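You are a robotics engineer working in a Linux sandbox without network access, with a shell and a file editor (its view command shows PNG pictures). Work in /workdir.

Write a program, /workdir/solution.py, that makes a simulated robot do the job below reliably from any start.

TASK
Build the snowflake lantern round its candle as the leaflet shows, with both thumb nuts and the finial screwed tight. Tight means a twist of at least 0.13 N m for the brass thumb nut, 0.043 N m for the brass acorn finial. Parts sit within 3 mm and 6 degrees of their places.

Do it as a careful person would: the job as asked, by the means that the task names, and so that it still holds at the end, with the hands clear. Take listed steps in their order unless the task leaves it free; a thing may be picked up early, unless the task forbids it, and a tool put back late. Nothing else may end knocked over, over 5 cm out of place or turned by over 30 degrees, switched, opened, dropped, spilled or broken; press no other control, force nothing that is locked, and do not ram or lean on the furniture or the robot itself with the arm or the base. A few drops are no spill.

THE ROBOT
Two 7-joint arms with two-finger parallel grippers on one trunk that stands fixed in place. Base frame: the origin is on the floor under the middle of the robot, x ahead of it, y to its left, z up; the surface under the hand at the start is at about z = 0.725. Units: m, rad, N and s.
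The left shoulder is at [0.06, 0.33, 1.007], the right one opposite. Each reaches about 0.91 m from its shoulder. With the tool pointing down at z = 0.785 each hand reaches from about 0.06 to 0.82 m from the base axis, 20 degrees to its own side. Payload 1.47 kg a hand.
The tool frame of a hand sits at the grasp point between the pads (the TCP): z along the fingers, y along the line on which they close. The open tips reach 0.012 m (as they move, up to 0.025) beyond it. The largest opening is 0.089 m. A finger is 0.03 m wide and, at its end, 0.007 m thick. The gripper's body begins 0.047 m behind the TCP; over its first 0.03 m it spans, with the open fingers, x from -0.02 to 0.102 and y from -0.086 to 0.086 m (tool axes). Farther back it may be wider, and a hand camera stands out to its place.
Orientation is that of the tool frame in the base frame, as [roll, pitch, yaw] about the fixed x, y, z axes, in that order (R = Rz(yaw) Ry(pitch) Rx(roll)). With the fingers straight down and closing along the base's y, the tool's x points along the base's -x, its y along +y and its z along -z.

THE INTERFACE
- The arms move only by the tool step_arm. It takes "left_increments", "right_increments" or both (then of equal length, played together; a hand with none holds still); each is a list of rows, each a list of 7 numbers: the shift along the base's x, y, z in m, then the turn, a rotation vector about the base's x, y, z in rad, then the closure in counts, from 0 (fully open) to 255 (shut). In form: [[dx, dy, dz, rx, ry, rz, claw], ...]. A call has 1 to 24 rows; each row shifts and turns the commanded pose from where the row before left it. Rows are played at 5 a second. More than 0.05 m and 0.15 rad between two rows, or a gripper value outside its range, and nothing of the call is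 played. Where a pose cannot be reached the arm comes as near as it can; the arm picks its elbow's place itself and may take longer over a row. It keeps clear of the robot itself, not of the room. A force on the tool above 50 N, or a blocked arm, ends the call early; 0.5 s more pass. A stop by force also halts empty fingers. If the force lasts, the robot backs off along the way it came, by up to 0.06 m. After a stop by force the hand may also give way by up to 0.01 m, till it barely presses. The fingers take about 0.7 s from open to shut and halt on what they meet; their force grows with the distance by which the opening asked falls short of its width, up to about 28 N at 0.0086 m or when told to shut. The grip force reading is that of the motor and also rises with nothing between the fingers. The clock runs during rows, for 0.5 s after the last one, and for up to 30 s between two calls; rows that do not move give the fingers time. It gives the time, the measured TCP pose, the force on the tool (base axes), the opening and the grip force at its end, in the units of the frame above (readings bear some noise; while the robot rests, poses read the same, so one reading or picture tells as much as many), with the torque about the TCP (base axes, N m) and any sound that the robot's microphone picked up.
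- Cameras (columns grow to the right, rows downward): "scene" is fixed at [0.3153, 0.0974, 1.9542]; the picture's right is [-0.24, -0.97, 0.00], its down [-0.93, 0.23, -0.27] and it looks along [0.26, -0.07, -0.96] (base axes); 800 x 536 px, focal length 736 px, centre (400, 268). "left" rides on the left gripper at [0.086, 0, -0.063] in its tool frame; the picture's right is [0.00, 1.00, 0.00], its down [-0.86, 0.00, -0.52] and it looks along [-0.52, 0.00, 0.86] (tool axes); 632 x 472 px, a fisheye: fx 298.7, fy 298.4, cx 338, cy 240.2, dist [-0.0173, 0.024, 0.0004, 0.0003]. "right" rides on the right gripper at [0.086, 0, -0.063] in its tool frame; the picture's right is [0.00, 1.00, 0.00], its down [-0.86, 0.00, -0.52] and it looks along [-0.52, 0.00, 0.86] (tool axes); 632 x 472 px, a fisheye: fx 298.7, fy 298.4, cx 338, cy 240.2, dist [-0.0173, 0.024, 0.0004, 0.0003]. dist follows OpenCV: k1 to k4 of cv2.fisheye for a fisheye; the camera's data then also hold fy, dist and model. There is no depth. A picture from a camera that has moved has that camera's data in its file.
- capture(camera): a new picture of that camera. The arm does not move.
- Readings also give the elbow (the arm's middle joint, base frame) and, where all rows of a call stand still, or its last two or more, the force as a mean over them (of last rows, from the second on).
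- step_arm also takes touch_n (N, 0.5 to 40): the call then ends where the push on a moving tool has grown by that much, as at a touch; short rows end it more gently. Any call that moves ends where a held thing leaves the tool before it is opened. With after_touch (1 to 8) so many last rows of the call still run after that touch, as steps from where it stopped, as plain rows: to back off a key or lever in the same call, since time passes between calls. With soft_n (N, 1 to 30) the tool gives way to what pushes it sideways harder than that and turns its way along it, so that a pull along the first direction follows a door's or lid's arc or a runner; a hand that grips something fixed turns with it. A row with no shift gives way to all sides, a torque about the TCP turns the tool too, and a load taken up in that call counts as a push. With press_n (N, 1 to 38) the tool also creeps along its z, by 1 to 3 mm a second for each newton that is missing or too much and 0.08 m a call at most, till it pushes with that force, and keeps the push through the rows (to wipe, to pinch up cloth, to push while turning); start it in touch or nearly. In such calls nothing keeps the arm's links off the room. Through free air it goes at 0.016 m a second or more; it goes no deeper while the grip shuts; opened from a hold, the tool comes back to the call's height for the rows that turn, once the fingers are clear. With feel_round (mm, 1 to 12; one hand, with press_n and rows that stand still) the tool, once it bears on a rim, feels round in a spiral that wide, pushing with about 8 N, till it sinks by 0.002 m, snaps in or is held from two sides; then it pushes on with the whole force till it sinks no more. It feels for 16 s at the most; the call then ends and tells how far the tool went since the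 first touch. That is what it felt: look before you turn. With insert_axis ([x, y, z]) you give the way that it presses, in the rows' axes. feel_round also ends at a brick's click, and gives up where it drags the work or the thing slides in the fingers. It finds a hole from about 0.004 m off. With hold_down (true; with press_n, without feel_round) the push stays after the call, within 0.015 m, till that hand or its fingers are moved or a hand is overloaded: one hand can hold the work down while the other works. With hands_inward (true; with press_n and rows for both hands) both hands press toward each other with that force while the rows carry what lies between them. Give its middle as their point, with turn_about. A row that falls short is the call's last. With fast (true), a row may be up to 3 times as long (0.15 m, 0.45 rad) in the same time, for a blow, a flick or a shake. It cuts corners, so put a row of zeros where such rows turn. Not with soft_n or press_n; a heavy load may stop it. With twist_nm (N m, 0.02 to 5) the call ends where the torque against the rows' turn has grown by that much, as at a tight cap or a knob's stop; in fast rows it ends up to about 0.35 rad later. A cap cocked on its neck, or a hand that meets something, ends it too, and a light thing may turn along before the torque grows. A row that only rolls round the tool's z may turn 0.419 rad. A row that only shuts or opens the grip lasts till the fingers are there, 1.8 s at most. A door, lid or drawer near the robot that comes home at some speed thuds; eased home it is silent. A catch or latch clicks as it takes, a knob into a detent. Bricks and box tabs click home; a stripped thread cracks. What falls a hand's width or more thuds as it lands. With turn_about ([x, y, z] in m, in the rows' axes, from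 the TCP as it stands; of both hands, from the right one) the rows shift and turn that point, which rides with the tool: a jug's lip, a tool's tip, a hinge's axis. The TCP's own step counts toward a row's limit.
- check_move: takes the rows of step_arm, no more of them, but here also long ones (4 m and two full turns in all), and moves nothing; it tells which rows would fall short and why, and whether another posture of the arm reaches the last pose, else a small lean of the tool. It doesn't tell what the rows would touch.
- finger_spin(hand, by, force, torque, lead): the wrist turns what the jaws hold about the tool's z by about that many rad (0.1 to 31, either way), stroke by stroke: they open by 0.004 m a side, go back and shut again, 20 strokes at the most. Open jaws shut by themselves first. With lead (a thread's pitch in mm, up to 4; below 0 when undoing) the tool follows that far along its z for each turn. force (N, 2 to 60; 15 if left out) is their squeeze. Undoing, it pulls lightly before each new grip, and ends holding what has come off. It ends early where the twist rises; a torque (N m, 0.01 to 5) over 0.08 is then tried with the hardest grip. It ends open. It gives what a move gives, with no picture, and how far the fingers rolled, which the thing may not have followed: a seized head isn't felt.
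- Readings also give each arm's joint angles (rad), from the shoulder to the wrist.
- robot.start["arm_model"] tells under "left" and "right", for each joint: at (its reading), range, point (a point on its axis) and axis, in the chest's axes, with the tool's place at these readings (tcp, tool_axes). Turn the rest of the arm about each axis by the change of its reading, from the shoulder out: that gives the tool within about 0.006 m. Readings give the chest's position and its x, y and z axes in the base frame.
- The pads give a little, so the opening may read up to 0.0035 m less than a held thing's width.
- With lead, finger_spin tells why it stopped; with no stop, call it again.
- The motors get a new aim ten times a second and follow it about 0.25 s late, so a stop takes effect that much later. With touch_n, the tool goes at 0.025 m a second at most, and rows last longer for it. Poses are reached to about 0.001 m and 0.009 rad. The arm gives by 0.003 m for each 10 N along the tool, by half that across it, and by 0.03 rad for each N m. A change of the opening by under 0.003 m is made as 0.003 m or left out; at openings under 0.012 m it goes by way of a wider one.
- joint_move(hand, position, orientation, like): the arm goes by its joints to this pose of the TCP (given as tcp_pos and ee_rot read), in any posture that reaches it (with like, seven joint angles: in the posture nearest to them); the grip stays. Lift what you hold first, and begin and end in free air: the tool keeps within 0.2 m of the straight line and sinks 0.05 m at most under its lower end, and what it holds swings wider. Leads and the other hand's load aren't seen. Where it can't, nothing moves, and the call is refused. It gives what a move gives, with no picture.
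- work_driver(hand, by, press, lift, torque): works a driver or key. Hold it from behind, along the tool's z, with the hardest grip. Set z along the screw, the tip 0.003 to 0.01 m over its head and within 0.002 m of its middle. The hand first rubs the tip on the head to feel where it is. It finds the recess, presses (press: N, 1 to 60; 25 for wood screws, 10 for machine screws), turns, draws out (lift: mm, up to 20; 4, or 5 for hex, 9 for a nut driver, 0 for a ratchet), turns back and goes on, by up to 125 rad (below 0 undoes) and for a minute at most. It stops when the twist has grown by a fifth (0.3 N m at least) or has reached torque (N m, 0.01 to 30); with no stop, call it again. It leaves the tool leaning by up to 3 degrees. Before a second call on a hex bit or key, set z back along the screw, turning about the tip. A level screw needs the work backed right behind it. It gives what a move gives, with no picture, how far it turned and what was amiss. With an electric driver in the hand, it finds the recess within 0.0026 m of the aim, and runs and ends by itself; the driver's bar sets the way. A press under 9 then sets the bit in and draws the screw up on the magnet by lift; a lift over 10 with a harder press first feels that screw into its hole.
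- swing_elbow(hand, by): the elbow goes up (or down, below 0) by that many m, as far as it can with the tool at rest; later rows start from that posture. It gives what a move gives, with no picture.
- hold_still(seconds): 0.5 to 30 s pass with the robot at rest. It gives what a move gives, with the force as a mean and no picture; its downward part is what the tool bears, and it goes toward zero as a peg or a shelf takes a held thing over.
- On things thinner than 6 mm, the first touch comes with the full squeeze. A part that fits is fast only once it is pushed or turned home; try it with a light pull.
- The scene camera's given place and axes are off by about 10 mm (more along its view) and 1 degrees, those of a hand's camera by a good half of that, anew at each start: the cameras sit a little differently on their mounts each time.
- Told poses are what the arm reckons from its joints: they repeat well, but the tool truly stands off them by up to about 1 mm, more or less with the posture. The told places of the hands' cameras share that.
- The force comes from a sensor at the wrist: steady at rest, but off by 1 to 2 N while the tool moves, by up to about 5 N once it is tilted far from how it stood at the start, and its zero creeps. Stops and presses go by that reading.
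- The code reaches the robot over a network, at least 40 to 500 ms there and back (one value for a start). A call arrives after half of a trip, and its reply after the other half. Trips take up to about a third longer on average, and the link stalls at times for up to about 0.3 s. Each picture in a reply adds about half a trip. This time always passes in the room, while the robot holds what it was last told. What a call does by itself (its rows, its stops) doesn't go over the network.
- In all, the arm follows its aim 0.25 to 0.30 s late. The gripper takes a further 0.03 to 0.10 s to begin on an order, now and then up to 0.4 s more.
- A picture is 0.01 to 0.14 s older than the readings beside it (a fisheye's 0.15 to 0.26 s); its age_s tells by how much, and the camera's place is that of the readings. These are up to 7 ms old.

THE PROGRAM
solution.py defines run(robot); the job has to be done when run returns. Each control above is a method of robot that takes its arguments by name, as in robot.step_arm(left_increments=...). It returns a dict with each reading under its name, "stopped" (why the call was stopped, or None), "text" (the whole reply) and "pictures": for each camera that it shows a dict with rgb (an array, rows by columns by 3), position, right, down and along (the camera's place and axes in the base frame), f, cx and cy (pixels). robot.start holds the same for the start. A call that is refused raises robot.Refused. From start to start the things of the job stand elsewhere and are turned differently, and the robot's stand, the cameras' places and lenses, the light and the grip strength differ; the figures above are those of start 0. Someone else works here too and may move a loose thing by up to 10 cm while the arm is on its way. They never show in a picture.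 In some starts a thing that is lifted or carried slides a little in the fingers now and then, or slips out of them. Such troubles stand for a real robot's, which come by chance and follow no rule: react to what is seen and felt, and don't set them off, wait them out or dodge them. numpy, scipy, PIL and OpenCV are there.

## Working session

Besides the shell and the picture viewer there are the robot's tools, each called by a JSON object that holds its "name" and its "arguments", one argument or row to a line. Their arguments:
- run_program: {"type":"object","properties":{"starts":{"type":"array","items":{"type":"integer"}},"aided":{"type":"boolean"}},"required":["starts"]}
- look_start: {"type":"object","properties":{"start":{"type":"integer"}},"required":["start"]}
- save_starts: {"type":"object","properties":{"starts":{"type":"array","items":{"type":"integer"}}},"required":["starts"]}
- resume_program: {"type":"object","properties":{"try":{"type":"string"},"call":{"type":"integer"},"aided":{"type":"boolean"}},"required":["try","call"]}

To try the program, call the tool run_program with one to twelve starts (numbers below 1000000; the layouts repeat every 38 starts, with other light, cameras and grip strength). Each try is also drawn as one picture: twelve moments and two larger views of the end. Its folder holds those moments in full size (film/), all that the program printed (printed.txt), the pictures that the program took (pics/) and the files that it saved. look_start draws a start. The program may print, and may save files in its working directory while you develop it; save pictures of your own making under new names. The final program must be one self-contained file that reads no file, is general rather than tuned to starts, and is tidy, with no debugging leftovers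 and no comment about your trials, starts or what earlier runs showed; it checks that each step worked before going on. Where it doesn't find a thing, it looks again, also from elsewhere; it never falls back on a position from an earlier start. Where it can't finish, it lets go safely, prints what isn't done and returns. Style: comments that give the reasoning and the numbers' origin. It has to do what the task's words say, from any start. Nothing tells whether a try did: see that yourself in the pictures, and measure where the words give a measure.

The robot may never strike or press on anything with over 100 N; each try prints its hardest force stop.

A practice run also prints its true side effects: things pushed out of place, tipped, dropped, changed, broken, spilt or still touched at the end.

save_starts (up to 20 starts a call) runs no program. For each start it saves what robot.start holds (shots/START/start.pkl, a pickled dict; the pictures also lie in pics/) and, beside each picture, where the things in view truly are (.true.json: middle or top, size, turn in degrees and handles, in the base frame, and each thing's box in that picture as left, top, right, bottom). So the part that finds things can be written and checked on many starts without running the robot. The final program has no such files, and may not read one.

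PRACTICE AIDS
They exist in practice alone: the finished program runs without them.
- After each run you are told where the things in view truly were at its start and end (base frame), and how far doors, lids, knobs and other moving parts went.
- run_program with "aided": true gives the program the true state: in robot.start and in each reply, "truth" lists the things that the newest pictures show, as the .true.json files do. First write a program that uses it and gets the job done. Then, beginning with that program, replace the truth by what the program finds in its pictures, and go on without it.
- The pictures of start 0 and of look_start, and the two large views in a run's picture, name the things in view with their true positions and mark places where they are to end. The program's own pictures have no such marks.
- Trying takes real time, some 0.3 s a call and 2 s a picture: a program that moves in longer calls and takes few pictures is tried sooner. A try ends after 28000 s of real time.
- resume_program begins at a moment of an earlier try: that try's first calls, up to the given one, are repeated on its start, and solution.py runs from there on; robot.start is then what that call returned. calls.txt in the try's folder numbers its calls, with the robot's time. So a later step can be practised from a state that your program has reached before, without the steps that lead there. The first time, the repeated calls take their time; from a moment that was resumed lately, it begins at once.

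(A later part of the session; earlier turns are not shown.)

```bash
cd /workdir; cat dev/base.py dev/vis.py dev/sh.py dev/tr.py; cat solution.py
```

```text
exec(open('/workdir/src/10_geom.py').read()); exec(open('/workdir/src/30_kin.py').read())
import pickle
SH=[]
class Arm:
    def __init__(s, robot, h):
        s.robot, s.h = robot, h; s.claw = 0; s.sync(robot.start); s.cmd=s.T.copy()
        s.K=Kinematics(pickle.load(open('/workdir/shots/27/start.pkl','rb'))['arm_model'][h],np.array([0,0,1.007]))
        if s.op<.085: s.claw=255
    def sync(s, r):
        s.T = pose(r[s.h+'_tcp_pos'], Rotation.from_euler('xyz', r[s.h+'_ee_rot']).as_matrix()); s.r = r; s.q=np.array(r[s.h+'_joint angles'])
        s.F=np.array(r[s.h+'_ft_force']); s.M=np.array(r[s.h+'_wrist_torque']); s.op=r[s.h+'_opening']
    def step(s, rows, **kw):
        for i in range(0, len(rows), 24):
            r = s.robot.step_arm(**{s.h+'_increments': [[float(x) for x in q] for q in rows[i:i+24]]}, **kw); s.sync(r)
            if r['stopped']: print('STOP', r['stopped']); s.cmd=s.T.copy(); break
        return r
    def go(s, T, step=0.045, rs=.14, **kw):
        for laps in (0,1,-1):
            P=between(s.cmd,T,laps,step,rs)
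            if s.K.follow(s.q,P) is not None: break
        else: print('NO WAY',T[:3,3],yaw_and_lean(T)); return None
        rows=[[*(b[:3,3]-a[:3,3]),*rotvec(b[:3,:3]@a[:3,:3].T),s.claw] for a,b in zip([s.cmd]+P,P)]
        s.cmd=T.copy(); r=s.step(rows, **kw)
        if np.linalg.norm(s.T[:3,3]-s.cmd[:3,3]) > .004: print('off', s.h, np.round(s.T[:3,3]-T[:3,3], 4), s.r[s.h+'_joint angles'])
        return r
    def by(s,d,**kw): return s.go(shifted(s.cmd,d),**kw)
    def grip(s, c, n=1):
        s.claw = c; return s.step([[0,0,0,0,0,0,c]]*n)
    def still(s,n=3): return s.grip(s.claw,n)
    def show(s,t=''): print(t,s.h[0],s.r['time_s'],(s.T[:3,3]*1000).round(1),'e',((s.T-s.cmd)[:3,3]*1000).round(1),'F',s.F,'M',s.M,'op',s.op,s.r[s.h+'_grasp_force'],*[l for l in s.r['text'].split('\n') if not l.startswith(('left_','right_','chest','time','right j','left j'))])
    def snap(A, tag):
        r = A.robot.capture(camera=A.h)
        SH.append(dict(tag=tag, h=A.h, pic=r['pictures'][A.h], p=A.r[A.h+'_tcp_pos'], e=A.r[A.h+'_ee_rot'], q=A.r[A.h+'_joint angles'], op=A.r[A.h+'_opening'], truth=r.get('truth'), r={k:v for k,v in A.r.items() if k!='pictures'}))
        pickle.dump(SH, open('shots.pkl','wb'))
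def truth(robot,name):
    r=robot.capture(camera='scene'); return [t for t in r['truth'] if name in t['name']]
def T2(p,yaw=0,pitch=0): return tool(p,yaw,lean_toward(heading(yaw),pitch))
for f in ('10_geom','20_parts','30_kin','40_vision'): exec(open(f'/workdir/src/{f}.py').read())
import pickle,sys,time
from scipy.optimize import least_squares
class FA:
    def __init__(s): s.mount=MOUNT.copy(); s.balance=np.ones(3)
def mkview(arm,pic,p,e,op):
    arm.at=pose(p,Rotation.from_euler('xyz',e).as_matrix()); arm.opening=op; return View(pic,arm)
def wb(views):
    c=np.concatenate([v.raw[60:300:4,150:520:4].reshape(-1,3) for v in views]).astype(float)
    c=c[(c.min(1)>90)&(c.max(1)<245)&(c.max(1)/c.min(1).clip(1)<1.3)]; return np.median(c.mean(1,keepdims=True)/c,0)
def load(run,arms=None):
    S=pickle.load(open(f'/workdir/runs/{run}/shots.pkl','rb')); arms=arms or {'left':FA(),'right':FA()}
    V=[mkview(arms[s['h']],s['pic'],s['p'],s['e'],s['op']) for s in S]
    for v,s in zip(V,S): v.s=s
    for a in arms.values():
        w=[v for v in V if v.arm is a]
        if w: a.balance=wb(w)
    return V,arms
def overlay(v,items,sc=2,all_edges=False,crop=None,gam=1):
    im=cv2.resize((255*(v.raw[...,::-1]/255.)**gam).astype('u1'),None,fx=sc,fy=sc,interpolation=cv2.INTER_CUBIC)
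    for shape,T in items:
        eye=apply(inv(T),v.camera[:3,3])
        i=np.flatnonzero(shape.depth(eye,shape.points)>.998) if all_edges else shape.outline(eye)[0]
        for a,b in v.project(apply(T,shape.points[i])): cv2.circle(im,(int(round((a+.5)*sc-.5)),int(round((b+.5)*sc-.5))),1 if sc>2 else 0,(0,255,0),-1)
    if crop: im=im[int(crop[1]*sc):int(crop[3]*sc),int(crop[0]*sc):int(crop[2]*sc)]
    return im
def grid(ims,cols,name='a.jpg'):
    H=max(i.shape[0] for i in ims);W=max(i.shape[1] for i in ims)
    ims=[cv2.copyMakeBorder(i,0,H-i.shape[0],0,W-i.shape[1],0) for i in ims]
    while len(ims)%cols: ims.append(ims[0]*0)
    cv2.imwrite('/workdir/view/'+name,np.vstack([np.hstack(ims[i:i+cols]) for i in range(0,len(ims),cols)]),[1,90])
def rect(v,T,o,ex,ey,xr,yr,ppm=20,gr=2,gam=.6):
    xs=np.arange(xr[0],xr[1],1/ppm); ys=np.arange(yr[1],yr[0],-1/ppm); X,Y=np.meshgrid(xs,ys)
    uv=v.project(apply(T,(np.array(o,float)+X[...,None]*ex+Y[...,None]*ey)*1e-3)).astype('f4')
    im=cv2.remap(v.raw[...,::-1].copy(),uv[...,0],uv[...,1],cv2.INTER_CUBIC); im=(255*(im/255.)**gam).astype('u1')
    for x in np.arange(np.ceil(xr[0]/gr)*gr,xr[1],gr):
        u=int(round((x-xr[0])*ppm)); cv2.putText(im,'%g'%x,(u-8,12),0,.35,(255,0,0),1)
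        for y in np.arange(np.ceil(yr[0]/gr)*gr,yr[1],gr):
            w=int(round((yr[1]-y)*ppm)); cv2.circle(im,(u,w),1,(0,255,0),-1); cv2.putText(im,'%g'%y,(0,w+4),0,.35,(255,0,0),1)
    return im
X,Y,Z=np.eye(3)
from scipy.spatial import cKDTree
def geofit(f,G,sig,colour,views,T,spread,reaches=(14,8,5,3,2,2),spacing=.002,per_view=0.3):
    keys=list(G); G=dict(G); G0=dict(G); nk=len(keys); sig=np.array(sig,float); x=np.zeros(6); PV=[np.zeros(3) for v in views]
    for it,reach in enumerate(reaches):
        sh=Shape(f(G),spacing); dP=np.array([(Shape(f({**G,k:G[k]+.01}),counts=sh.counts).points-sh.points)/.01 for k in keys]); tree=cKDTree(sh.points)
        ms=[v.edges(sh,colour,shifted(T@nudge(x),pv),reach) for v,pv in zip(views,PV)]; ii=[tree.query(m[0])[1] for m in ms]
        g1=np.array([G[k]-G0[k] for k in keys])
        def res(z): return np.concatenate([((v.project(apply(shifted(T@nudge(z[nk:nk+6]),z[nk+6+3*j:][:3]),m[0]+np.tensordot(z[:nk]*1e3-g1,dP[:,i],1)))-m[1])*m[2]).sum(1) for j,(v,m,i) in enumerate(zip(views,ms,ii))])
        z=settle(res,np.r_[g1*MM,x,np.concatenate(PV)],np.r_[sig*MM*(it>0),spread,np.full(3*len(views),per_view*MM)],max(.5,reach/2.5))
        G={k:G0[k]+z[j]*1e3 for j,k in enumerate(keys)}; x=z[nk:nk+6]; PV=list(z[nk+6:].reshape(-1,3))
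    r=res(z); T=T@nudge(x); print(colour,{k:round(float(v),2) for k,v in G.items()},(T[:3,3]*1e3).round(1),round(np.degrees(yaw_of(T)),1),'med',np.median(abs(r)).round(2),len(r),sum(m[3] for m in ms),(np.array(PV)*1e3).round(1).tolist())
    return G,T,Shape(f(G),.001)
import cv2,numpy as np,pickle,sys
# sh.py run out cols scale crop idx...
S=pickle.load(open(f'runs/{sys.argv[1]}/shots.pkl','rb'))
out,cols,sc,crop=sys.argv[2],int(sys.argv[3]),float(sys.argv[4]),sys.argv[5]
ims=[]
for a in sys.argv[6:] or map(str,range(len(S))):
    i,*cr=a.split(':'); c=cr[0] if cr else crop
    im=S[int(i)]['pic']['rgb'][...,::-1].copy()
    if c!='-':
        x0,y0,x1,y1=map(int,c.split(',')); im=im[y0:y1,x0:x1]
    if 'gam' in out: im=(255*(im/255.)**.6).astype('u1')
    im=cv2.resize(im,None,fx=sc,fy=sc,interpolation=cv2.INTER_CUBIC if sc>1 else cv2.INTER_AREA)
    cv2.putText(im,f"{i} {S[int(i)]['tag']}",(5,15),0,.5,(0,255,255),1); ims.append(im)
H=max(i.shape[0] for i in ims);W=max(i.shape[1] for i in ims)
ims=[cv2.copyMakeBorder(i,0,H-i.shape[0],0,W-i.shape[1],0) for i in ims]
while len(ims)%cols: ims.append(ims[0]*0)
cv2.imwrite('view/'+out,np.vstack([np.hstack(ims[i:i+cols]) for i in range(0,len(ims),cols)]),[1,90])
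import json,pickle,numpy as np
for s in range(38):
    d=pickle.load(open(f'shots/{s}/start.pkl','rb'))
    T={}
    for c in ('scene','left','right'):
        for t in json.load(open(f'shots/{s}/pics/000_{c}.true.json'))['things']:
            T[(t['name'],tuple(t['centre']))]=t
    out=[]
    for (n,c),t in sorted(T.items()):
        out.append(f"{n.split()[-1]}({c[0]:.2f},{c[1]:.2f},{t['yaw']:.0f}{',t%d'%t['tilt'] if t['tilt']>3 else ''})")
    z=[t['foot_top_z'][0] for t in T.values() if 'frame' in t['name']]
    print(s,z,' '.join(out))
exec(open('/workdir/src/10_geom.py').read()); exec(open('/workdir/src/30_kin.py').read())
import pickle
SH=[]
class Arm:
    def __init__(s, robot, h):
        s.robot, s.h = robot, h; s.claw = 0; s.sync(robot.start); s.cmd=s.T.copy()
        s.K=Kinematics(pickle.load(open('/workdir/shots/27/start.pkl','rb'))['arm_model'][h],np.array([0,0,1.007]))
        if s.op<.085: s.claw=255
    def sync(s, r):
        s.T = pose(r[s.h+'_tcp_pos'], Rotation.from_euler('xyz', r[s.h+'_ee_rot']).as_matrix()); s.r = r; s.q=np.array(r[s.h+'_joint angles'])
        s.F=np.array(r[s.h+'_ft_force']); s.M=np.array(r[s.h+'_wrist_torque']); s.op=r[s.h+'_opening']
    def step(s, rows, **kw):
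        for i in range(0, len(rows), 24):
            r = s.robot.step_arm(**{s.h+'_increments': [[float(x) for x in q] for q in rows[i:i+24]]}, **kw); s.sync(r)
            if r['stopped']: print('STOP', r['stopped']); s.cmd=s.T.copy(); break
        return r
    def go(s, T, step=0.045, rs=.14, **kw):
        for laps in (0,1,-1):
            P=between(s.cmd,T,laps,step,rs)
            if s.K.follow(s.q,P) is not None: break
        else: print('NO WAY',T[:3,3],yaw_and_lean(T)); return None
        rows=[[*(b[:3,3]-a[:3,3]),*rotvec(b[:3,:3]@a[:3,:3].T),s.claw] for a,b in zip([s.cmd]+P,P)]
        s.cmd=T.copy(); r=s.step(rows, **kw)
        if np.linalg.norm(s.T[:3,3]-s.cmd[:3,3]) > .004: print('off', s.h, np.round(s.T[:3,3]-T[:3,3], 4), s.r[s.h+'_joint angles'])
        return r
    def by(s,d,**kw): return s.go(shifted(s.cmd,d),**kw)
    def grip(s, c, n=1):
        s.claw = c; return s.step([[0,0,0,0,0,0,c]]*n)
    def still(s,n=3): return s.grip(s.claw,n)
    def show(s,t=''): print(t,s.h[0],s.r['time_s'],(s.T[:3,3]*1000).round(1),'e',((s.T-s.cmd)[:3,3]*1000).round(1),'F',s.F,'M',s.M,'op',s.op,s.r[s.h+'_grasp_force'],*[l for l in s.r['text'].split('\n') if not l.startswith(('left_','right_','chest','time','right j','left j'))])
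    def snap(A, tag):
        r = A.robot.capture(camera=A.h)
        SH.append(dict(tag=tag, h=A.h, pic=r['pictures'][A.h], p=A.r[A.h+'_tcp_pos'], e=A.r[A.h+'_ee_rot'], q=A.r[A.h+'_joint angles'], op=A.r[A.h+'_opening'], truth=r.get('truth'), r={k:v for k,v in A.r.items() if k!='pictures'}))
        pickle.dump(SH, open('shots.pkl','wb'))
def truth(robot,name):
    r=robot.capture(camera='scene'); return [t for t in r['truth'] if name in t['name']]
def T2(p,yaw=0,pitch=0): return tool(p,yaw,lean_toward(heading(yaw),pitch))
def run(robot):
    A = Arm(robot,'right'); L = Arm(robot,'left')
    def views(X,tag,c,vs):
        for yaw,pitch,back,z in vs:
            T=T2(np.array([*c,z])-back*heading(yaw),yaw,pitch)
            X.go(shifted(X.cmd,[0,0,max(0,.9-X.cmd[2,3])]))
            if X.go(shifted(T,[0,0,max(0,.9-z)])) is None: continue
            if z<.9: X.go(T)
            X.still(2); X.snap(tag)
    A.go(T2([.4,-.4,.95],-.5)); 
    A.go(T2([.4,-.4,.78],-.5))
    for c in (0,100,150,200,230,255):
        A.grip(c); A.go(T2([.4,-.4,.755 if c else .742],-.5)); A.still(); A.snap('fing'); 
        A.by([0,0,-.02],step=.001,touch_n=4); A.show('touch'); A.still(); A.show(c); A.go(T2([.4,-.4,.76],-.5))
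    A.grip(0)
    views(A,'rim',(.707,-.404),[(-.5,0,0,.85),(-1.57,0,0,.80),(-2.5,0,0,.82),(-.4,.7,.06,.78)])
    views(A,'candle',(.648,-.204),[(-.3,0,0,.86),(-1.8,0,0,.85),(-3.3,0,0,.88)])
    views(A,'nut',(.383,-.138),[(0,0,0,.77),(1.57,0,0,.76),(.2,.9,0.02,.76)])
    A.by([0,0,.2]); A.go(T2([.35,-.45,1.0],-.6))
    L.go(T2([.5,.4,1.0],-.5))
    views(L,'roof',(.69,.341),[(-.6,0,0,.83),(-1.57,0,0,.82),(-2.4,0,0,.85),(-.6,1.1,0.07,.77),(-.6,1.2,0.07,.75)])
    views(L,'finial',(.424,.154),[(-1.0,0,0,.77),(-1.8,0,0,.76),(-1.2,.8,0.01,.76)])
    views(L,'holder',(.62,.182),[(-.8,0,0,.92),(-1.57,0,0,.92),(-2.3,0,0,.92),(1.57,0,0,.92),(0.2,0,0,.92)])
    L.go(T2([.574,.183,.9],np.pi/2)); L.grip(160); L.go(T2([.574,.183,.86],np.pi/2),step=.02); L.still(); L.show('pre'); L.snap('around')
    L.grip(255); L.still(); L.show('grip'); L.snap('grip')
    L.by([0,0,.04],step=.01); L.still(); L.show('lift'); L.by([0,0,.14]); L.still(); L.snap('up')
    F=upright(.4615,.0007,.725,np.radians(-155.2))
    L.go(T2(apply(F,[0,-.056,.32]),np.radians(-155.2))); L.still(); L.snap('over')
    L.go(T2(apply(F,[0,-.056,.146+.129+.005]),np.radians(-155.2))); L.still(); L.snap('low')
    A.go(T2([.40,-.16,.95],1.57-.3,.3)); A.still(); A.snap('side')
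```

View /workdir/start0/pics/000_scene.png

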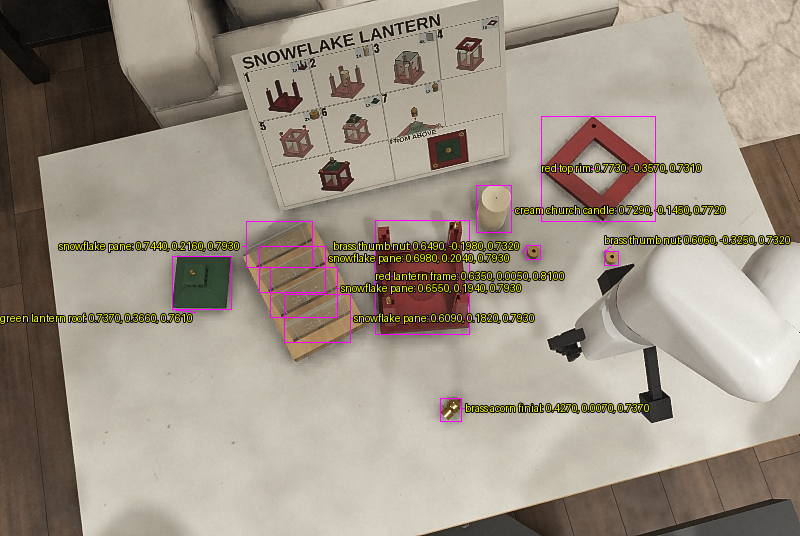

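```bash
cd /workdir; cat dev/ba2.py; python dev/tr.py; ls runs/*; cat shots/0/pics/000_scene.true.json | head -80
```

```text
exec(open('dev/vis.py').read())
V5,arms=load('005_start27'); V7,_=load('007_start27',arms)
V5=[s for k,s in enumerate(V5) if k not in (9,10,18)]
arms['right'].mount=MOUNT@nudge(np.array([-4.66,3.26,2.41,9.52,9.88,5.91])*MM); arms['left'].mount=MOUNT@nudge(np.array([6.89,-2.44,-3.41,0.03,2.61,-0.16])*MM)
AR=[arms['right'],arms['left']]; FV=[V7[k] for k in (0,1,2,3,4,6,7,8,10,13,14,16,17,21,22,25,27,29)]+V5[:3]
for st in range(0,14):
    d=pickle.load(open(f'shots/{st}/start.pkl','rb'))
    for h in ('left','right'):
        a=FA(); v=mkview(a,d['pictures'][h],d[h+'_tcp_pos'],d[h+'_ee_rot'],d[h+'_opening']); v.s={'op':d[h+'_opening']}; a.balance=wb([v]); AR.append(a); FV.append(v)
G=dict(pw=14.5,pz=-.5,py=0,pt=2,fw=15,fz=0,fy=6.6,rw=9,ry=12,rz=-14,dx=0,  B=74,z0=2.5,hb=20,a=65,b=47,zt=146.3,r1=65,hr=29,dz=0)
def fing(g,op): return both_fingers(op,*[s+[g['dx']*MM,0,0] for s in (box(-g['pw'],g['pw'],g['py'],g['pt'],-37,g['pz']),box(-g['fw'],g['fw'],g['pt'],g['fy'],-38,g['fz']),box(-g['rw'],g['rw'],g['fy'],g['ry'],-38,g['rz']))])
def frm(g): return [box(-g['B'],g['B'],-g['B'],g['B'],g['z0'],g['hb'])]+fourfold(box(g['b'],g['a'],g['b'],g['a'],g['hb'],g['zt']),box(58,g['r1'],-47,47,g['hb'],g['hr']))
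keys=list(G)
def lin(f,spacing):
    sh=Shape(f(G),spacing); dP=np.array([(Shape(f({**G,k:G[k]+.01}),counts=sh.counts).points-sh.points)/.01 for k in keys]); return sh,dP
from scipy.spatial import cKDTree
TF=upright(.4615,.0007,.725,np.radians(-155.2))
sig=np.array([1,1,.3,.1,1,.15,1,3,2,3,.01, .3,3,3,1,1,3,1,3,.01])
for it,reach in enumerate([25,16,8,5,3,2,2,2]):
    obs=[]; cache={}
    for v in FV:
        op=round(v.s['op'],4)
        if op not in cache: cache[op]=lin(lambda g:fing(g,op),.0015)
        sh,dP=cache[op]; P,uv,n,_=v.edges(sh,'black',v.tool,reach); i=cKDTree(sh.points).query(P)[1]; k=P[:,2]>finger_reach(op)-.031
        obs.append((v,0,P[k],dP[:,i[k]],uv[k],n[k]))
    sh,dP=lin(frm,.004)
    for v in V5:
        P,uv,n,_=v.edges(sh,'red',TF,min(reach,6)); i=cKDTree(sh.points).query(P)[1]; obs.append((v,1,P,dP[:,i],uv,n))
    N=len(keys)+6+6*len(AR); H=np.zeros((N,N)); b=np.zeros(N); RS=[]
    for v,kind,P,dP,uv,n in obs:
        ai=len(keys)+6+6*AR.index(v.arm); idx=np.r_[np.arange(len(keys)+6),ai+np.arange(6)]
        def res(z):
            Q=P+np.tensordot(z[:len(keys)],dP,1); C=v.arm.mount@nudge(z[-6:]*MM)
            return ((v.pixels(apply(inv(C)@(inv(v.tool)@TF@nudge(z[-12:-6]*MM) if kind else np.eye(4)),Q))-uv)*n).sum(1)
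        z=np.zeros(len(idx)); r=res(z); J=np.array([(res(z+.01*e)-r)/.01 for e in np.eye(len(z))]).T; w=1/(1+(r/max(.4,reach/2.5))**2)**1.5*(.3 if kind else 1)
        H[np.ix_(idx,idx)]+=J.T@(w[:,None]*J); b[idx]+=J.T@(w*r); RS.append((np.median(abs(r)),np.median(r),len(r)))
    if it==0: G0=dict(G)
    s=sig*(1 if it>2 else .001); pri=np.r_[s**-2.,[1e-4,1e-4,1e4,1,1,1e-4],np.full(6*len(AR),1/10**2)]
    cur=np.r_[[G[k]-G0[k] for k in keys],np.zeros(6),np.concatenate([np.r_[(inv(MOUNT)@a.mount)[:3,3],rotvec(inv(MOUNT)@a.mount)]*1e3 for a in AR])]
    d=-np.linalg.solve(H+np.diag(pri),b+pri*cur)
    for k,e in zip(keys,d): G[k]+=e
    TF=TF@nudge(d[len(keys):len(keys)+6]*MM)
    for j,a in enumerate(AR): a.mount=a.mount@nudge(d[len(keys)+6+6*j:][:6]*MM)
print({k:round(float(v),2) for k,v in G.items()}); print(TF[:3,3],np.degrees(yaw_of(TF)))
print(' '.join('%.2f/%.2f'%r[:2] for r in RS))
M=np.array([np.r_[(inv(MOUNT)@a.mount)[:3,3],rotvec(inv(MOUNT)@a.mount)]*1e3 for a in AR]); print(M[:6].round(2),M.mean(0).round(1),M.std(0).round(1))
pickle.dump((G,{h:arms[h].mount for h in arms}),open('dev/ba2.pkl','wb'))
grid([overlay(V7[k],[(Shape(fing(G,V7[k].s['op']),.001),V7[k].tool)],4,False,c,.5) for k,c in ((27,(110,290,260,420)),(27,(410,290,560,420)),(29,(190,280,340,410)))],3)
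0 [0.725] finial(0.43,0.01,121,t85) nut(0.61,-0.33,-79) nut(0.65,-0.20,110) candle(0.73,-0.14,-40) roof(0.74,0.37,-105) frame(0.64,0.01,-100) rim(0.77,-0.36,-57) pane(0.61,0.18,-76) pane(0.66,0.19,-76) pane(0.70,0.20,-76) pane(0.74,0.22,-76)
1 [0.725] finial(0.74,0.27,-176,t85) nut(0.53,-0.21,164) nut(0.68,-0.02,-160) candle(0.67,-0.18,-38) roof(0.60,0.36,100) holder(0.49,0.16,-119) frame(0.57,-0.04,-88) rim(0.58,-0.38,-47) pane(0.43,0.20,-119) pane(0.47,0.17,-119) pane(0.51,0.15,-119) pane(0.55,0.13,-119)
2 [0.725] finial(0.50,-0.04,156,t85) nut(0.56,-0.42,-123) nut(0.72,-0.28,44) candle(0.66,-0.34,-5) roof(0.69,0.22,-85) frame(0.56,-0.18,-64) rim(0.76,-0.53,-13) pane(0.60,0.04,-90) pane(0.65,0.04,-90) pane(0.69,0.04,-90) pane(0.74,0.04,-90)
3 [0.725] finial(0.71,0.15,-180,t85) nut(0.38,-0.10,-92) nut(0.48,-0.01,119) candle(0.58,-0.01,-1) roof(0.42,0.49,77) holder(0.66,0.33,-90) frame(0.52,0.13,-102) rim(0.75,-0.23,45) pane(0.59,0.33,-90) pane(0.64,0.33,-90) pane(0.69,0.33,-90) pane(0.73,0.33,-90)
4 [0.725] finial(0.49,0.16,-58,t85) nut(0.48,-0.09,-62) nut(0.74,-0.18,-65) candle(0.69,-0.02,-178) roof(0.61,0.49,86) frame(0.62,0.11,-100) rim(0.59,-0.25,12) pane(0.62,0.33,-105) pane(0.66,0.32,-105) pane(0.71,0.31,-105) pane(0.75,0.30,-105)
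5 [0.725] finial(0.70,0.31,-62,t85) nut(0.56,-0.07,-125) nut(0.65,-0.01,149) candle(0.59,-0.14,9) roof(0.81,0.34,90) holder(0.65,0.11,-83) frame(0.40,-0.13,15) rim(0.64,-0.37,11) pane(0.58,0.10,-83) pane(0.63,0.10,-83) pane(0.67,0.11,-83) pane(0.72,0.12,-83)
6 [0.725] finial(0.58,0.35,-172,t85) nut(0.46,-0.19,160) nut(0.70,-0.13,112) candle(0.67,-0.05,57) roof(0.80,0.42,-105) holder(0.64,0.23,-97) frame(0.52,-0.01,56) rim(0.74,-0.34,154) pane(0.57,0.24,-97) pane(0.61,0.23,-97) pane(0.66,0.23,-97) pane(0.70,0.22,-97)
7 [0.725] finial(0.74,0.40,154,t85) nut(0.48,0.09,22) nut(0.62,-0.08,-74) candle(0.53,-0.10,-3) roof(0.56,0.40,93) holder(0.58,0.22,-89) frame(0.62,0.04,79) rim(0.62,-0.30,16) leaflet(0.84,0.02,-85) pane(0.51,0.22,-89) pane(0.56,0.22,-89) pane(0.60,0.22,-89) pane(0.65,0.22,-89)
8 [0.725] finial(0.82,0.34,-99,t85) nut(0.44,-0.12,-157) nut(0.69,-0.21,-33) candle(0.46,-0.25,168) roof(0.55,0.44,-55) frame(0.61,0.05,-167) rim(0.66,-0.36,-46) pane(0.59,0.28,-95) pane(0.64,0.27,-95) pane(0.68,0.27,-95) pane(0.73,0.26,-95)
9 [0.725] finial(0.62,0.30,138,t85) nut(0.69,-0.15,-49) nut(0.77,0.13,178) candle(0.76,-0.01,36) roof(0.71,0.46,164) holder(0.63,0.17,-97) frame(0.60,-0.02,-108) rim(0.73,-0.30,103) pane(0.56,0.18,-97) pane(0.60,0.17,-97) pane(0.65,0.17,-97) pane(0.70,0.16,-97)
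10 [0.725] finial(0.75,0.18,-27,t85) nut(0.44,0.08,39) nut(0.57,-0.26,-142) candle(0.66,-0.19,-179) roof(0.78,0.29,-29) frame(0.53,-0.11,-93) rim(0.60,-0.40,47) pane(0.52,0.13,-90) pane(0.57,0.13,-90) pane(0.61,0.13,-90) pane(0.66,0.13,-90)
11 [0.725] finial(0.56,0.37,-135,t85) nut(0.62,-0.16,-79) nut(0.73,-0.06,-55) candle(0.67,0.09,-34) roof(0.70,0.45,38) holder(0.61,0.23,-87) frame(0.47,-0.02,-111) rim(0.73,-0.29,108) pane(0.54,0.23,-87) pane(0.59,0.23,-87) pane(0.63,0.24,-87) pane(0.68,0.24,-87)
12 [0.725] finial(0.40,0.14,-12,t85) nut(0.63,-0.33,98) nut(0.84,-0.35,-126) candle(0.61,0.02,4) roof(0.60,0.28,173) holder(0.64,0.13,-90) frame(0.57,-0.14,70) rim(0.51,-0.41,-163) pane(0.57,0.13,-90) pane(0.62,0.13,-90) pane(0.66,0.13,-90) pane(0.71,0.13,-90)
13 [0.725] finial(0.71,0.39,42,t85) nut(0.70,-0.08,-151) nut(0.74,-0.03,-5) candle(0.70,-0.15,-176) roof(0.84,0.35,90) holder(0.64,0.24,-105) frame(0.60,0.05,-83) rim(0.69,-0.33,33) pane(0.57,0.26,-105) pane(0.62,0.25,-105) pane(0.66,0.23,-105) pane(0.71,0.22,-105)
14 [0.725] finial(0.57,0.34,130,t85) nut(0.64,0.11,3) nut(0.66,-0.18,55) candle(0.74,0.04,-29) roof(0.43,0.37,146) holder(0.64,0.23,-91) frame(0.50,0.01,-169) rim(0.56,-0.31,-155) pane(0.57,0.23,-91) pane(0.62,0.23,-91) pane(0.66,0.23,-91) pane(0.71,0.22,-91)
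15 [0.725] finial(0.58,0.25,84,t85) nut(0.52,-0.29,-38) nut(0.70,-0.25,-104) candle(0.42,-0.29,-32) roof(0.83,0.16,-128) holder(0.60,0.04,-95) frame(0.56,-0.14,-102) rim(0.55,-0.45,-92) pane(0.53,0.05,-95) pane(0.58,0.05,-95) pane(0.62,0.04,-95) pane(0.67,0.04,-95)
16 [0.725] finial(0.77,0.02,-139,t85) nut(0.40,-0.03,-107) nut(0.65,-0.19,21) candle(0.76,-0.19,49) roof(0.64,0.35,172) frame(0.62,-0.01,-98) rim(0.60,-0.32,-19) pane(0.56,0.20,-99) pane(0.61,0.19,-99) pane(0.66,0.19,-99) pane(0.70,0.18,-99)
17 [0.725] finial(0.61,0.04,12,t85) nut(0.55,-0.24,-54) nut(0.72,0.11,-116) candle(0.64,-0.09,-106) roof(0.54,0.48,-117) holder(0.56,0.24,-112) frame(0.46,-0.01,-13) rim(0.76,-0.27,90) pane(0.50,0.27,-112) pane(0.54,0.25,-112) pane(0.58,0.23,-112) pane(0.63,0.21,-112)
18 [0.725] finial(0.60,0.42,71,t85) nut(0.35,0.02,82) nut(0.71,-0.14,132) candle(0.51,-0.04,91) roof(0.81,0.39,-54) holder(0.55,0.25,-64) frame(0.64,0.00,82) rim(0.57,-0.23,-135) pane(0.49,0.22,-64) pane(0.53,0.24,-64) pane(0.57,0.26,-64) pane(0.61,0.28,-64)
19 [0.725] finial(0.51,0.39,136,t85) nut(0.38,-0.34,-73) nut(0.43,-0.21,-60) candle(0.72,-0.07,-29) roof(0.73,0.39,-93) holder(0.64,0.15,-94) frame(0.57,-0.05,-61) rim(0.64,-0.25,-1) pane(0.57,0.16,-94) pane(0.62,0.15,-94) pane(0.66,0.15,-94) pane(0.71,0.15,-94)
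20 [0.725] finial(0.51,0.33,10,t85) nut(0.42,-0.28,-176) nut(0.62,-0.03,-24) candle(0.59,-0.15,151) roof(0.74,0.29,-6) holder(0.53,0.17,-120) frame(0.45,-0.11,-93) rim(0.72,-0.36,-111) leaflet(0.82,-0.02,-82) pane(0.47,0.20,-120) pane(0.51,0.18,-120) pane(0.55,0.16,-120) pane(0.59,0.13,-120)
21 [0.725] finial(0.89,0.13,125,t85) nut(0.38,-0.28,-161) nut(0.69,-0.54,-176) candle(0.72,-0.29,-87) roof(0.67,0.30,-62) holder(0.53,0.05,-111) frame(0.56,-0.17,-156) rim(0.67,-0.41,84) pane(0.46,0.08,-111) pane(0.51,0.06,-111) pane(0.55,0.05,-111) pane(0.59,0.03,-111)
22 [0.725] finial(0.52,0.31,28,t85) nut(0.40,-0.10,-82) nut(0.67,-0.11,131) candle(0.53,-0.23,-9) roof(0.70,0.34,42) holder(0.59,0.11,-91) frame(0.56,-0.05,-86) rim(0.74,-0.32,-114) pane(0.52,0.11,-91) pane(0.57,0.11,-91) pane(0.61,0.11,-91) pane(0.66,0.11,-91)
23 [0.725] finial(0.71,0.32,103,t85) nut(0.71,-0.08,-167) nut(0.71,0.20,-160) candle(0.56,-0.10,-97) roof(0.77,0.46,57) holder(0.50,0.26,-71) frame(0.61,0.06,-93) rim(0.72,-0.33,39) pane(0.43,0.24,-71) pane(0.48,0.26,-71) pane(0.52,0.27,-71) pane(0.57,0.29,-71)
24 [0.725] finial(0.52,-0.01,177,t85) nut(0.45,-0.29,-168) nut(0.62,-0.19,57) candle(0.72,-0.22,5) roof(0.67,0.42,-64) holder(0.63,0.13,-85) frame(0.65,-0.05,-88) rim(0.71,-0.39,79) pane(0.56,0.12,-85) pane(0.61,0.13,-85) pane(0.66,0.13,-85) pane(0.70,0.14,-85)
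25 [0.725] finial(0.46,0.28,175,t85) nut(0.57,-0.16,-102) nut(0.65,0.07,-47) candle(0.56,-0.25,-122) roof(0.68,0.42,-15) holder(0.64,0.18,-90) frame(0.53,-0.03,-80) rim(0.72,-0.39,171) pane(0.57,0.18,-90) pane(0.62,0.18,-90) pane(0.66,0.18,-90) pane(0.71,0.18,-90)
26 [0.725] finial(0.46,0.24,-156,t85) nut(0.62,-0.11,174) nut(0.70,-0.03,1) candle(0.59,-0.05,150) roof(0.61,0.40,-42) frame(0.43,0.01,-76) rim(0.82,-0.28,3) pane(0.56,0.24,-98) pane(0.61,0.23,-98) pane(0.65,0.23,-98) pane(0.70,0.22,-98)
27 [0.725] finial(0.42,0.15,-165,t85) nut(0.38,-0.14,155) nut(0.71,-0.05,71) candle(0.65,-0.20,117) roof(0.69,0.34,-1) frame(0.46,0.00,-155) rim(0.71,-0.40,75) pane(0.57,0.18,-90) pane(0.62,0.18,-90) pane(0.67,0.18,-90) pane(0.71,0.18,-90)
28 [0.725] finial(0.73,0.17,-150,t85) nut(0.58,-0.16,-57) nut(0.75,-0.10,83) candle(0.50,-0.15,166) roof(0.81,0.41,-75) holder(0.53,0.26,-111) frame(0.60,0.03,-111) rim(0.71,-0.35,-68) pane(0.46,0.28,-111) pane(0.51,0.26,-111) pane(0.55,0.25,-111) pane(0.59,0.23,-111)
29 [0.725] finial(0.68,0.28,30,t85) nut(0.49,-0.32,-8) nut(0.59,-0.25,-177) candle(0.52,-0.05,160) roof(0.84,0.24,145) frame(0.70,-0.12,92) rim(0.69,-0.45,26) pane(0.56,0.07,-82) pane(0.61,0.07,-82) pane(0.65,0.08,-82) pane(0.70,0.09,-82)
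30 [0.725] finial(0.48,0.00,-154,t85) nut(0.69,-0.25,-15) nut(0.70,-0.08,-177) candle(0.56,-0.35,34) roof(0.70,0.26,-49) frame(0.51,-0.18,75) rim(0.72,-0.49,2) pane(0.57,0.04,-100) pane(0.61,0.04,-100) pane(0.66,0.03,-100) pane(0.70,0.02,-100)
31 [0.725] finial(0.69,0.30,52,t85) nut(0.59,-0.24,-100) nut(0.65,-0.15,21) candle(0.45,-0.35,123) roof(0.49,0.32,74) frame(0.52,-0.09,-160) rim(0.73,-0.37,-123) pane(0.58,0.12,-99) pane(0.63,0.11,-99) pane(0.68,0.11,-99) pane(0.72,0.10,-99)
32 [0.725] finial(0.55,0.35,-3,t85) nut(0.39,-0.24,100) nut(0.74,-0.13,111) candle(0.66,-0.17,139) roof(0.62,0.47,89) holder(0.54,0.23,-95) frame(0.56,0.01,-86) rim(0.76,-0.33,-93) pane(0.47,0.24,-95) pane(0.52,0.23,-95) pane(0.56,0.23,-95) pane(0.61,0.23,-95)
33 [0.725] finial(0.73,0.27,23,t85) nut(0.65,-0.12,-146) nut(0.67,-0.04,114) candle(0.69,-0.25,-16) roof(0.73,0.41,-43) holder(0.56,0.13,-75) frame(0.52,-0.08,96) rim(0.66,-0.42,12) pane(0.49,0.12,-75) pane(0.54,0.13,-75) pane(0.58,0.14,-75) pane(0.62,0.15,-75)
34 [0.725] finial(0.77,0.21,151,t85) nut(0.54,-0.07,103) nut(0.74,-0.19,169) candle(0.79,-0.25,175) roof(0.67,0.29,-171) frame(0.71,-0.07,5) rim(0.57,-0.27,-1) pane(0.56,0.12,-89) pane(0.60,0.12,-89) pane(0.65,0.12,-89) pane(0.70,0.12,-89)
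35 [0.725] finial(0.62,0.32,38,t85) nut(0.49,-0.27,-115) nut(0.68,-0.14,5) candle(0.71,-0.21,-30) roof(0.77,0.38,-88) frame(0.51,-0.08,-142) rim(0.70,-0.40,164) pane(0.62,0.17,-108) pane(0.66,0.15,-108) pane(0.71,0.14,-108) pane(0.75,0.12,-108)
36 [0.725] finial(0.70,-0.09,91,t85) nut(0.67,-0.28,34) nut(0.67,-0.18,-72) candle(0.76,-0.28,174) roof(0.53,0.21,94) frame(0.52,-0.24,94) rim(0.72,-0.52,-111) pane(0.56,0.04,-80) pane(0.61,0.05,-80) pane(0.66,0.06,-80) pane(0.70,0.07,-80)
37 [0.725] finial(0.37,0.32,142,t85) nut(0.69,0.07,66) nut(0.73,0.09,-157) candle(0.57,-0.15,-145) roof(0.59,0.40,109) holder(0.66,0.24,-89) frame(0.54,0.04,-86) rim(0.76,-0.34,-39) pane(0.59,0.24,-89) pane(0.64,0.24,-89) pane(0.68,0.24,-89) pane(0.73,0.24,-89)
runs/002_start1:
pics

runs/004_start0:
calls.txt
film
film.png
pics
printed.txt
solution.py

runs/005_start27:
calls.txt
film
film.png
pics
printed.txt
shots.pkl
solution.py

runs/006_start27:
calls.txt
film
film.png
pics
printed.txt
shots.pkl
solution.py

runs/007_start27:
calls.txt
film
film.png
pics
printed.txt
shots.pkl
solution.py
{"time_s": 0.0, "things": [{"name": "red lantern frame", "centre": [0.635, 0.005, 0.81], "size": [0.148, 0.148, 0.17], "yaw": -100.0, "tilt": 0, "foot_top_z": [0.725, 0.895], "box": [375, 220, 469, 334]}, {"name": "cream church candle", "centre": [0.729, -0.145, 0.772], "size": [0.05, 0.05, 0.095], "yaw": -40.0, "tilt": 0, "foot_top_z": [0.725, 0.82], "box": [476, 185, 511, 232]}, {"name": "snowflake pane", "centre": [0.609, 0.182, 0.793], "size": [0.103, 0.003, 0.124], "yaw": -76.0, "tilt": 2, "foot_top_z": [0.731, 0.855], "box": [284, 294, 350, 342]}, {"name": "snowflake pane", "centre": [0.655, 0.194, 0.793], "size": [0.103, 0.003, 0.124], "yaw": -76.0, "tilt": 2, "foot_top_z": [0.731, 0.855], "box": [270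, 267, 337, 317]}, {"name": "snowflake pane", "centre": [0.698, 0.204, 0.793], "size": [0.103, 0.003, 0.124], "yaw": -76.0, "tilt": 2, "foot_top_z": [0.731, 0.855], "box": [259, 246, 325, 292]}, {"name": "snowflake pane", "centre": [0.744, 0.216, 0.793], "size": [0.103, 0.003, 0.124], "yaw": -76.0, "tilt": 2, "foot_top_z": [0.731, 0.855], "box": [246, 221, 312, 267]}, {"name": "red top rim", "centre": [0.773, -0.357, 0.731], "size": [0.142, 0.142, 0.012], "yaw": -57.0, "tilt": 0, "foot_top_z": [0.725, 0.737], "box": [541, 116, 655, 221]}, {"name": "green lantern roof", "centre": [0.737, 0.366, 0.761], "size": [0.092, 0.092, 0.072], "yaw": -105.0, "tilt": 0, "foot_top_z": [0.725, 0.797], "box": [172, 256, 231, 309]}, {"name": "brass thumb nut", "centre": [0.649, -0.198, 0.732], "size": [0.021, 0.021, 0.014], "yaw": 110.0, "tilt": 0, "foot_top_z": [0.725, 0.739], "box": [526, 245, 540, 259]}, {"name": "brass thumb nut", "centre": [0.606, -0.325, 0.732], "size": [0.021, 0.021, 0.014], "yaw": -79.0, "tilt": 0, "foot_top_z": [0.725, 0.739], "box": [604, 251, 618, 265]}, {"name": "brass acorn finial", "centre": [0.427, 0.007, 0.737], "size": [0.023, 0.023, 0.038], "yaw": 121.0, "tilt": 85, "foot_top_z": [0.724, 0.75], "box": [440, 398, 461, 421]}]}
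```

```bash
cd /workdir; python dev/sh.py 007_start27 a.jpg 6 0.5 -; python dev/sh.py 006_start27 b.jpg 6 0.5 -;  python dev/sh.py 005_start27 c.jpg 6 0.5 -; tail -40 runs/007_start27/calls.txt | cut -c1-200 | head -5
```

```text
142 217.1 s step_arm
143 217.4 s capture
144 218.5 s step_arm
145 220.5 s step_arm
146 221.6 s step_arm
```

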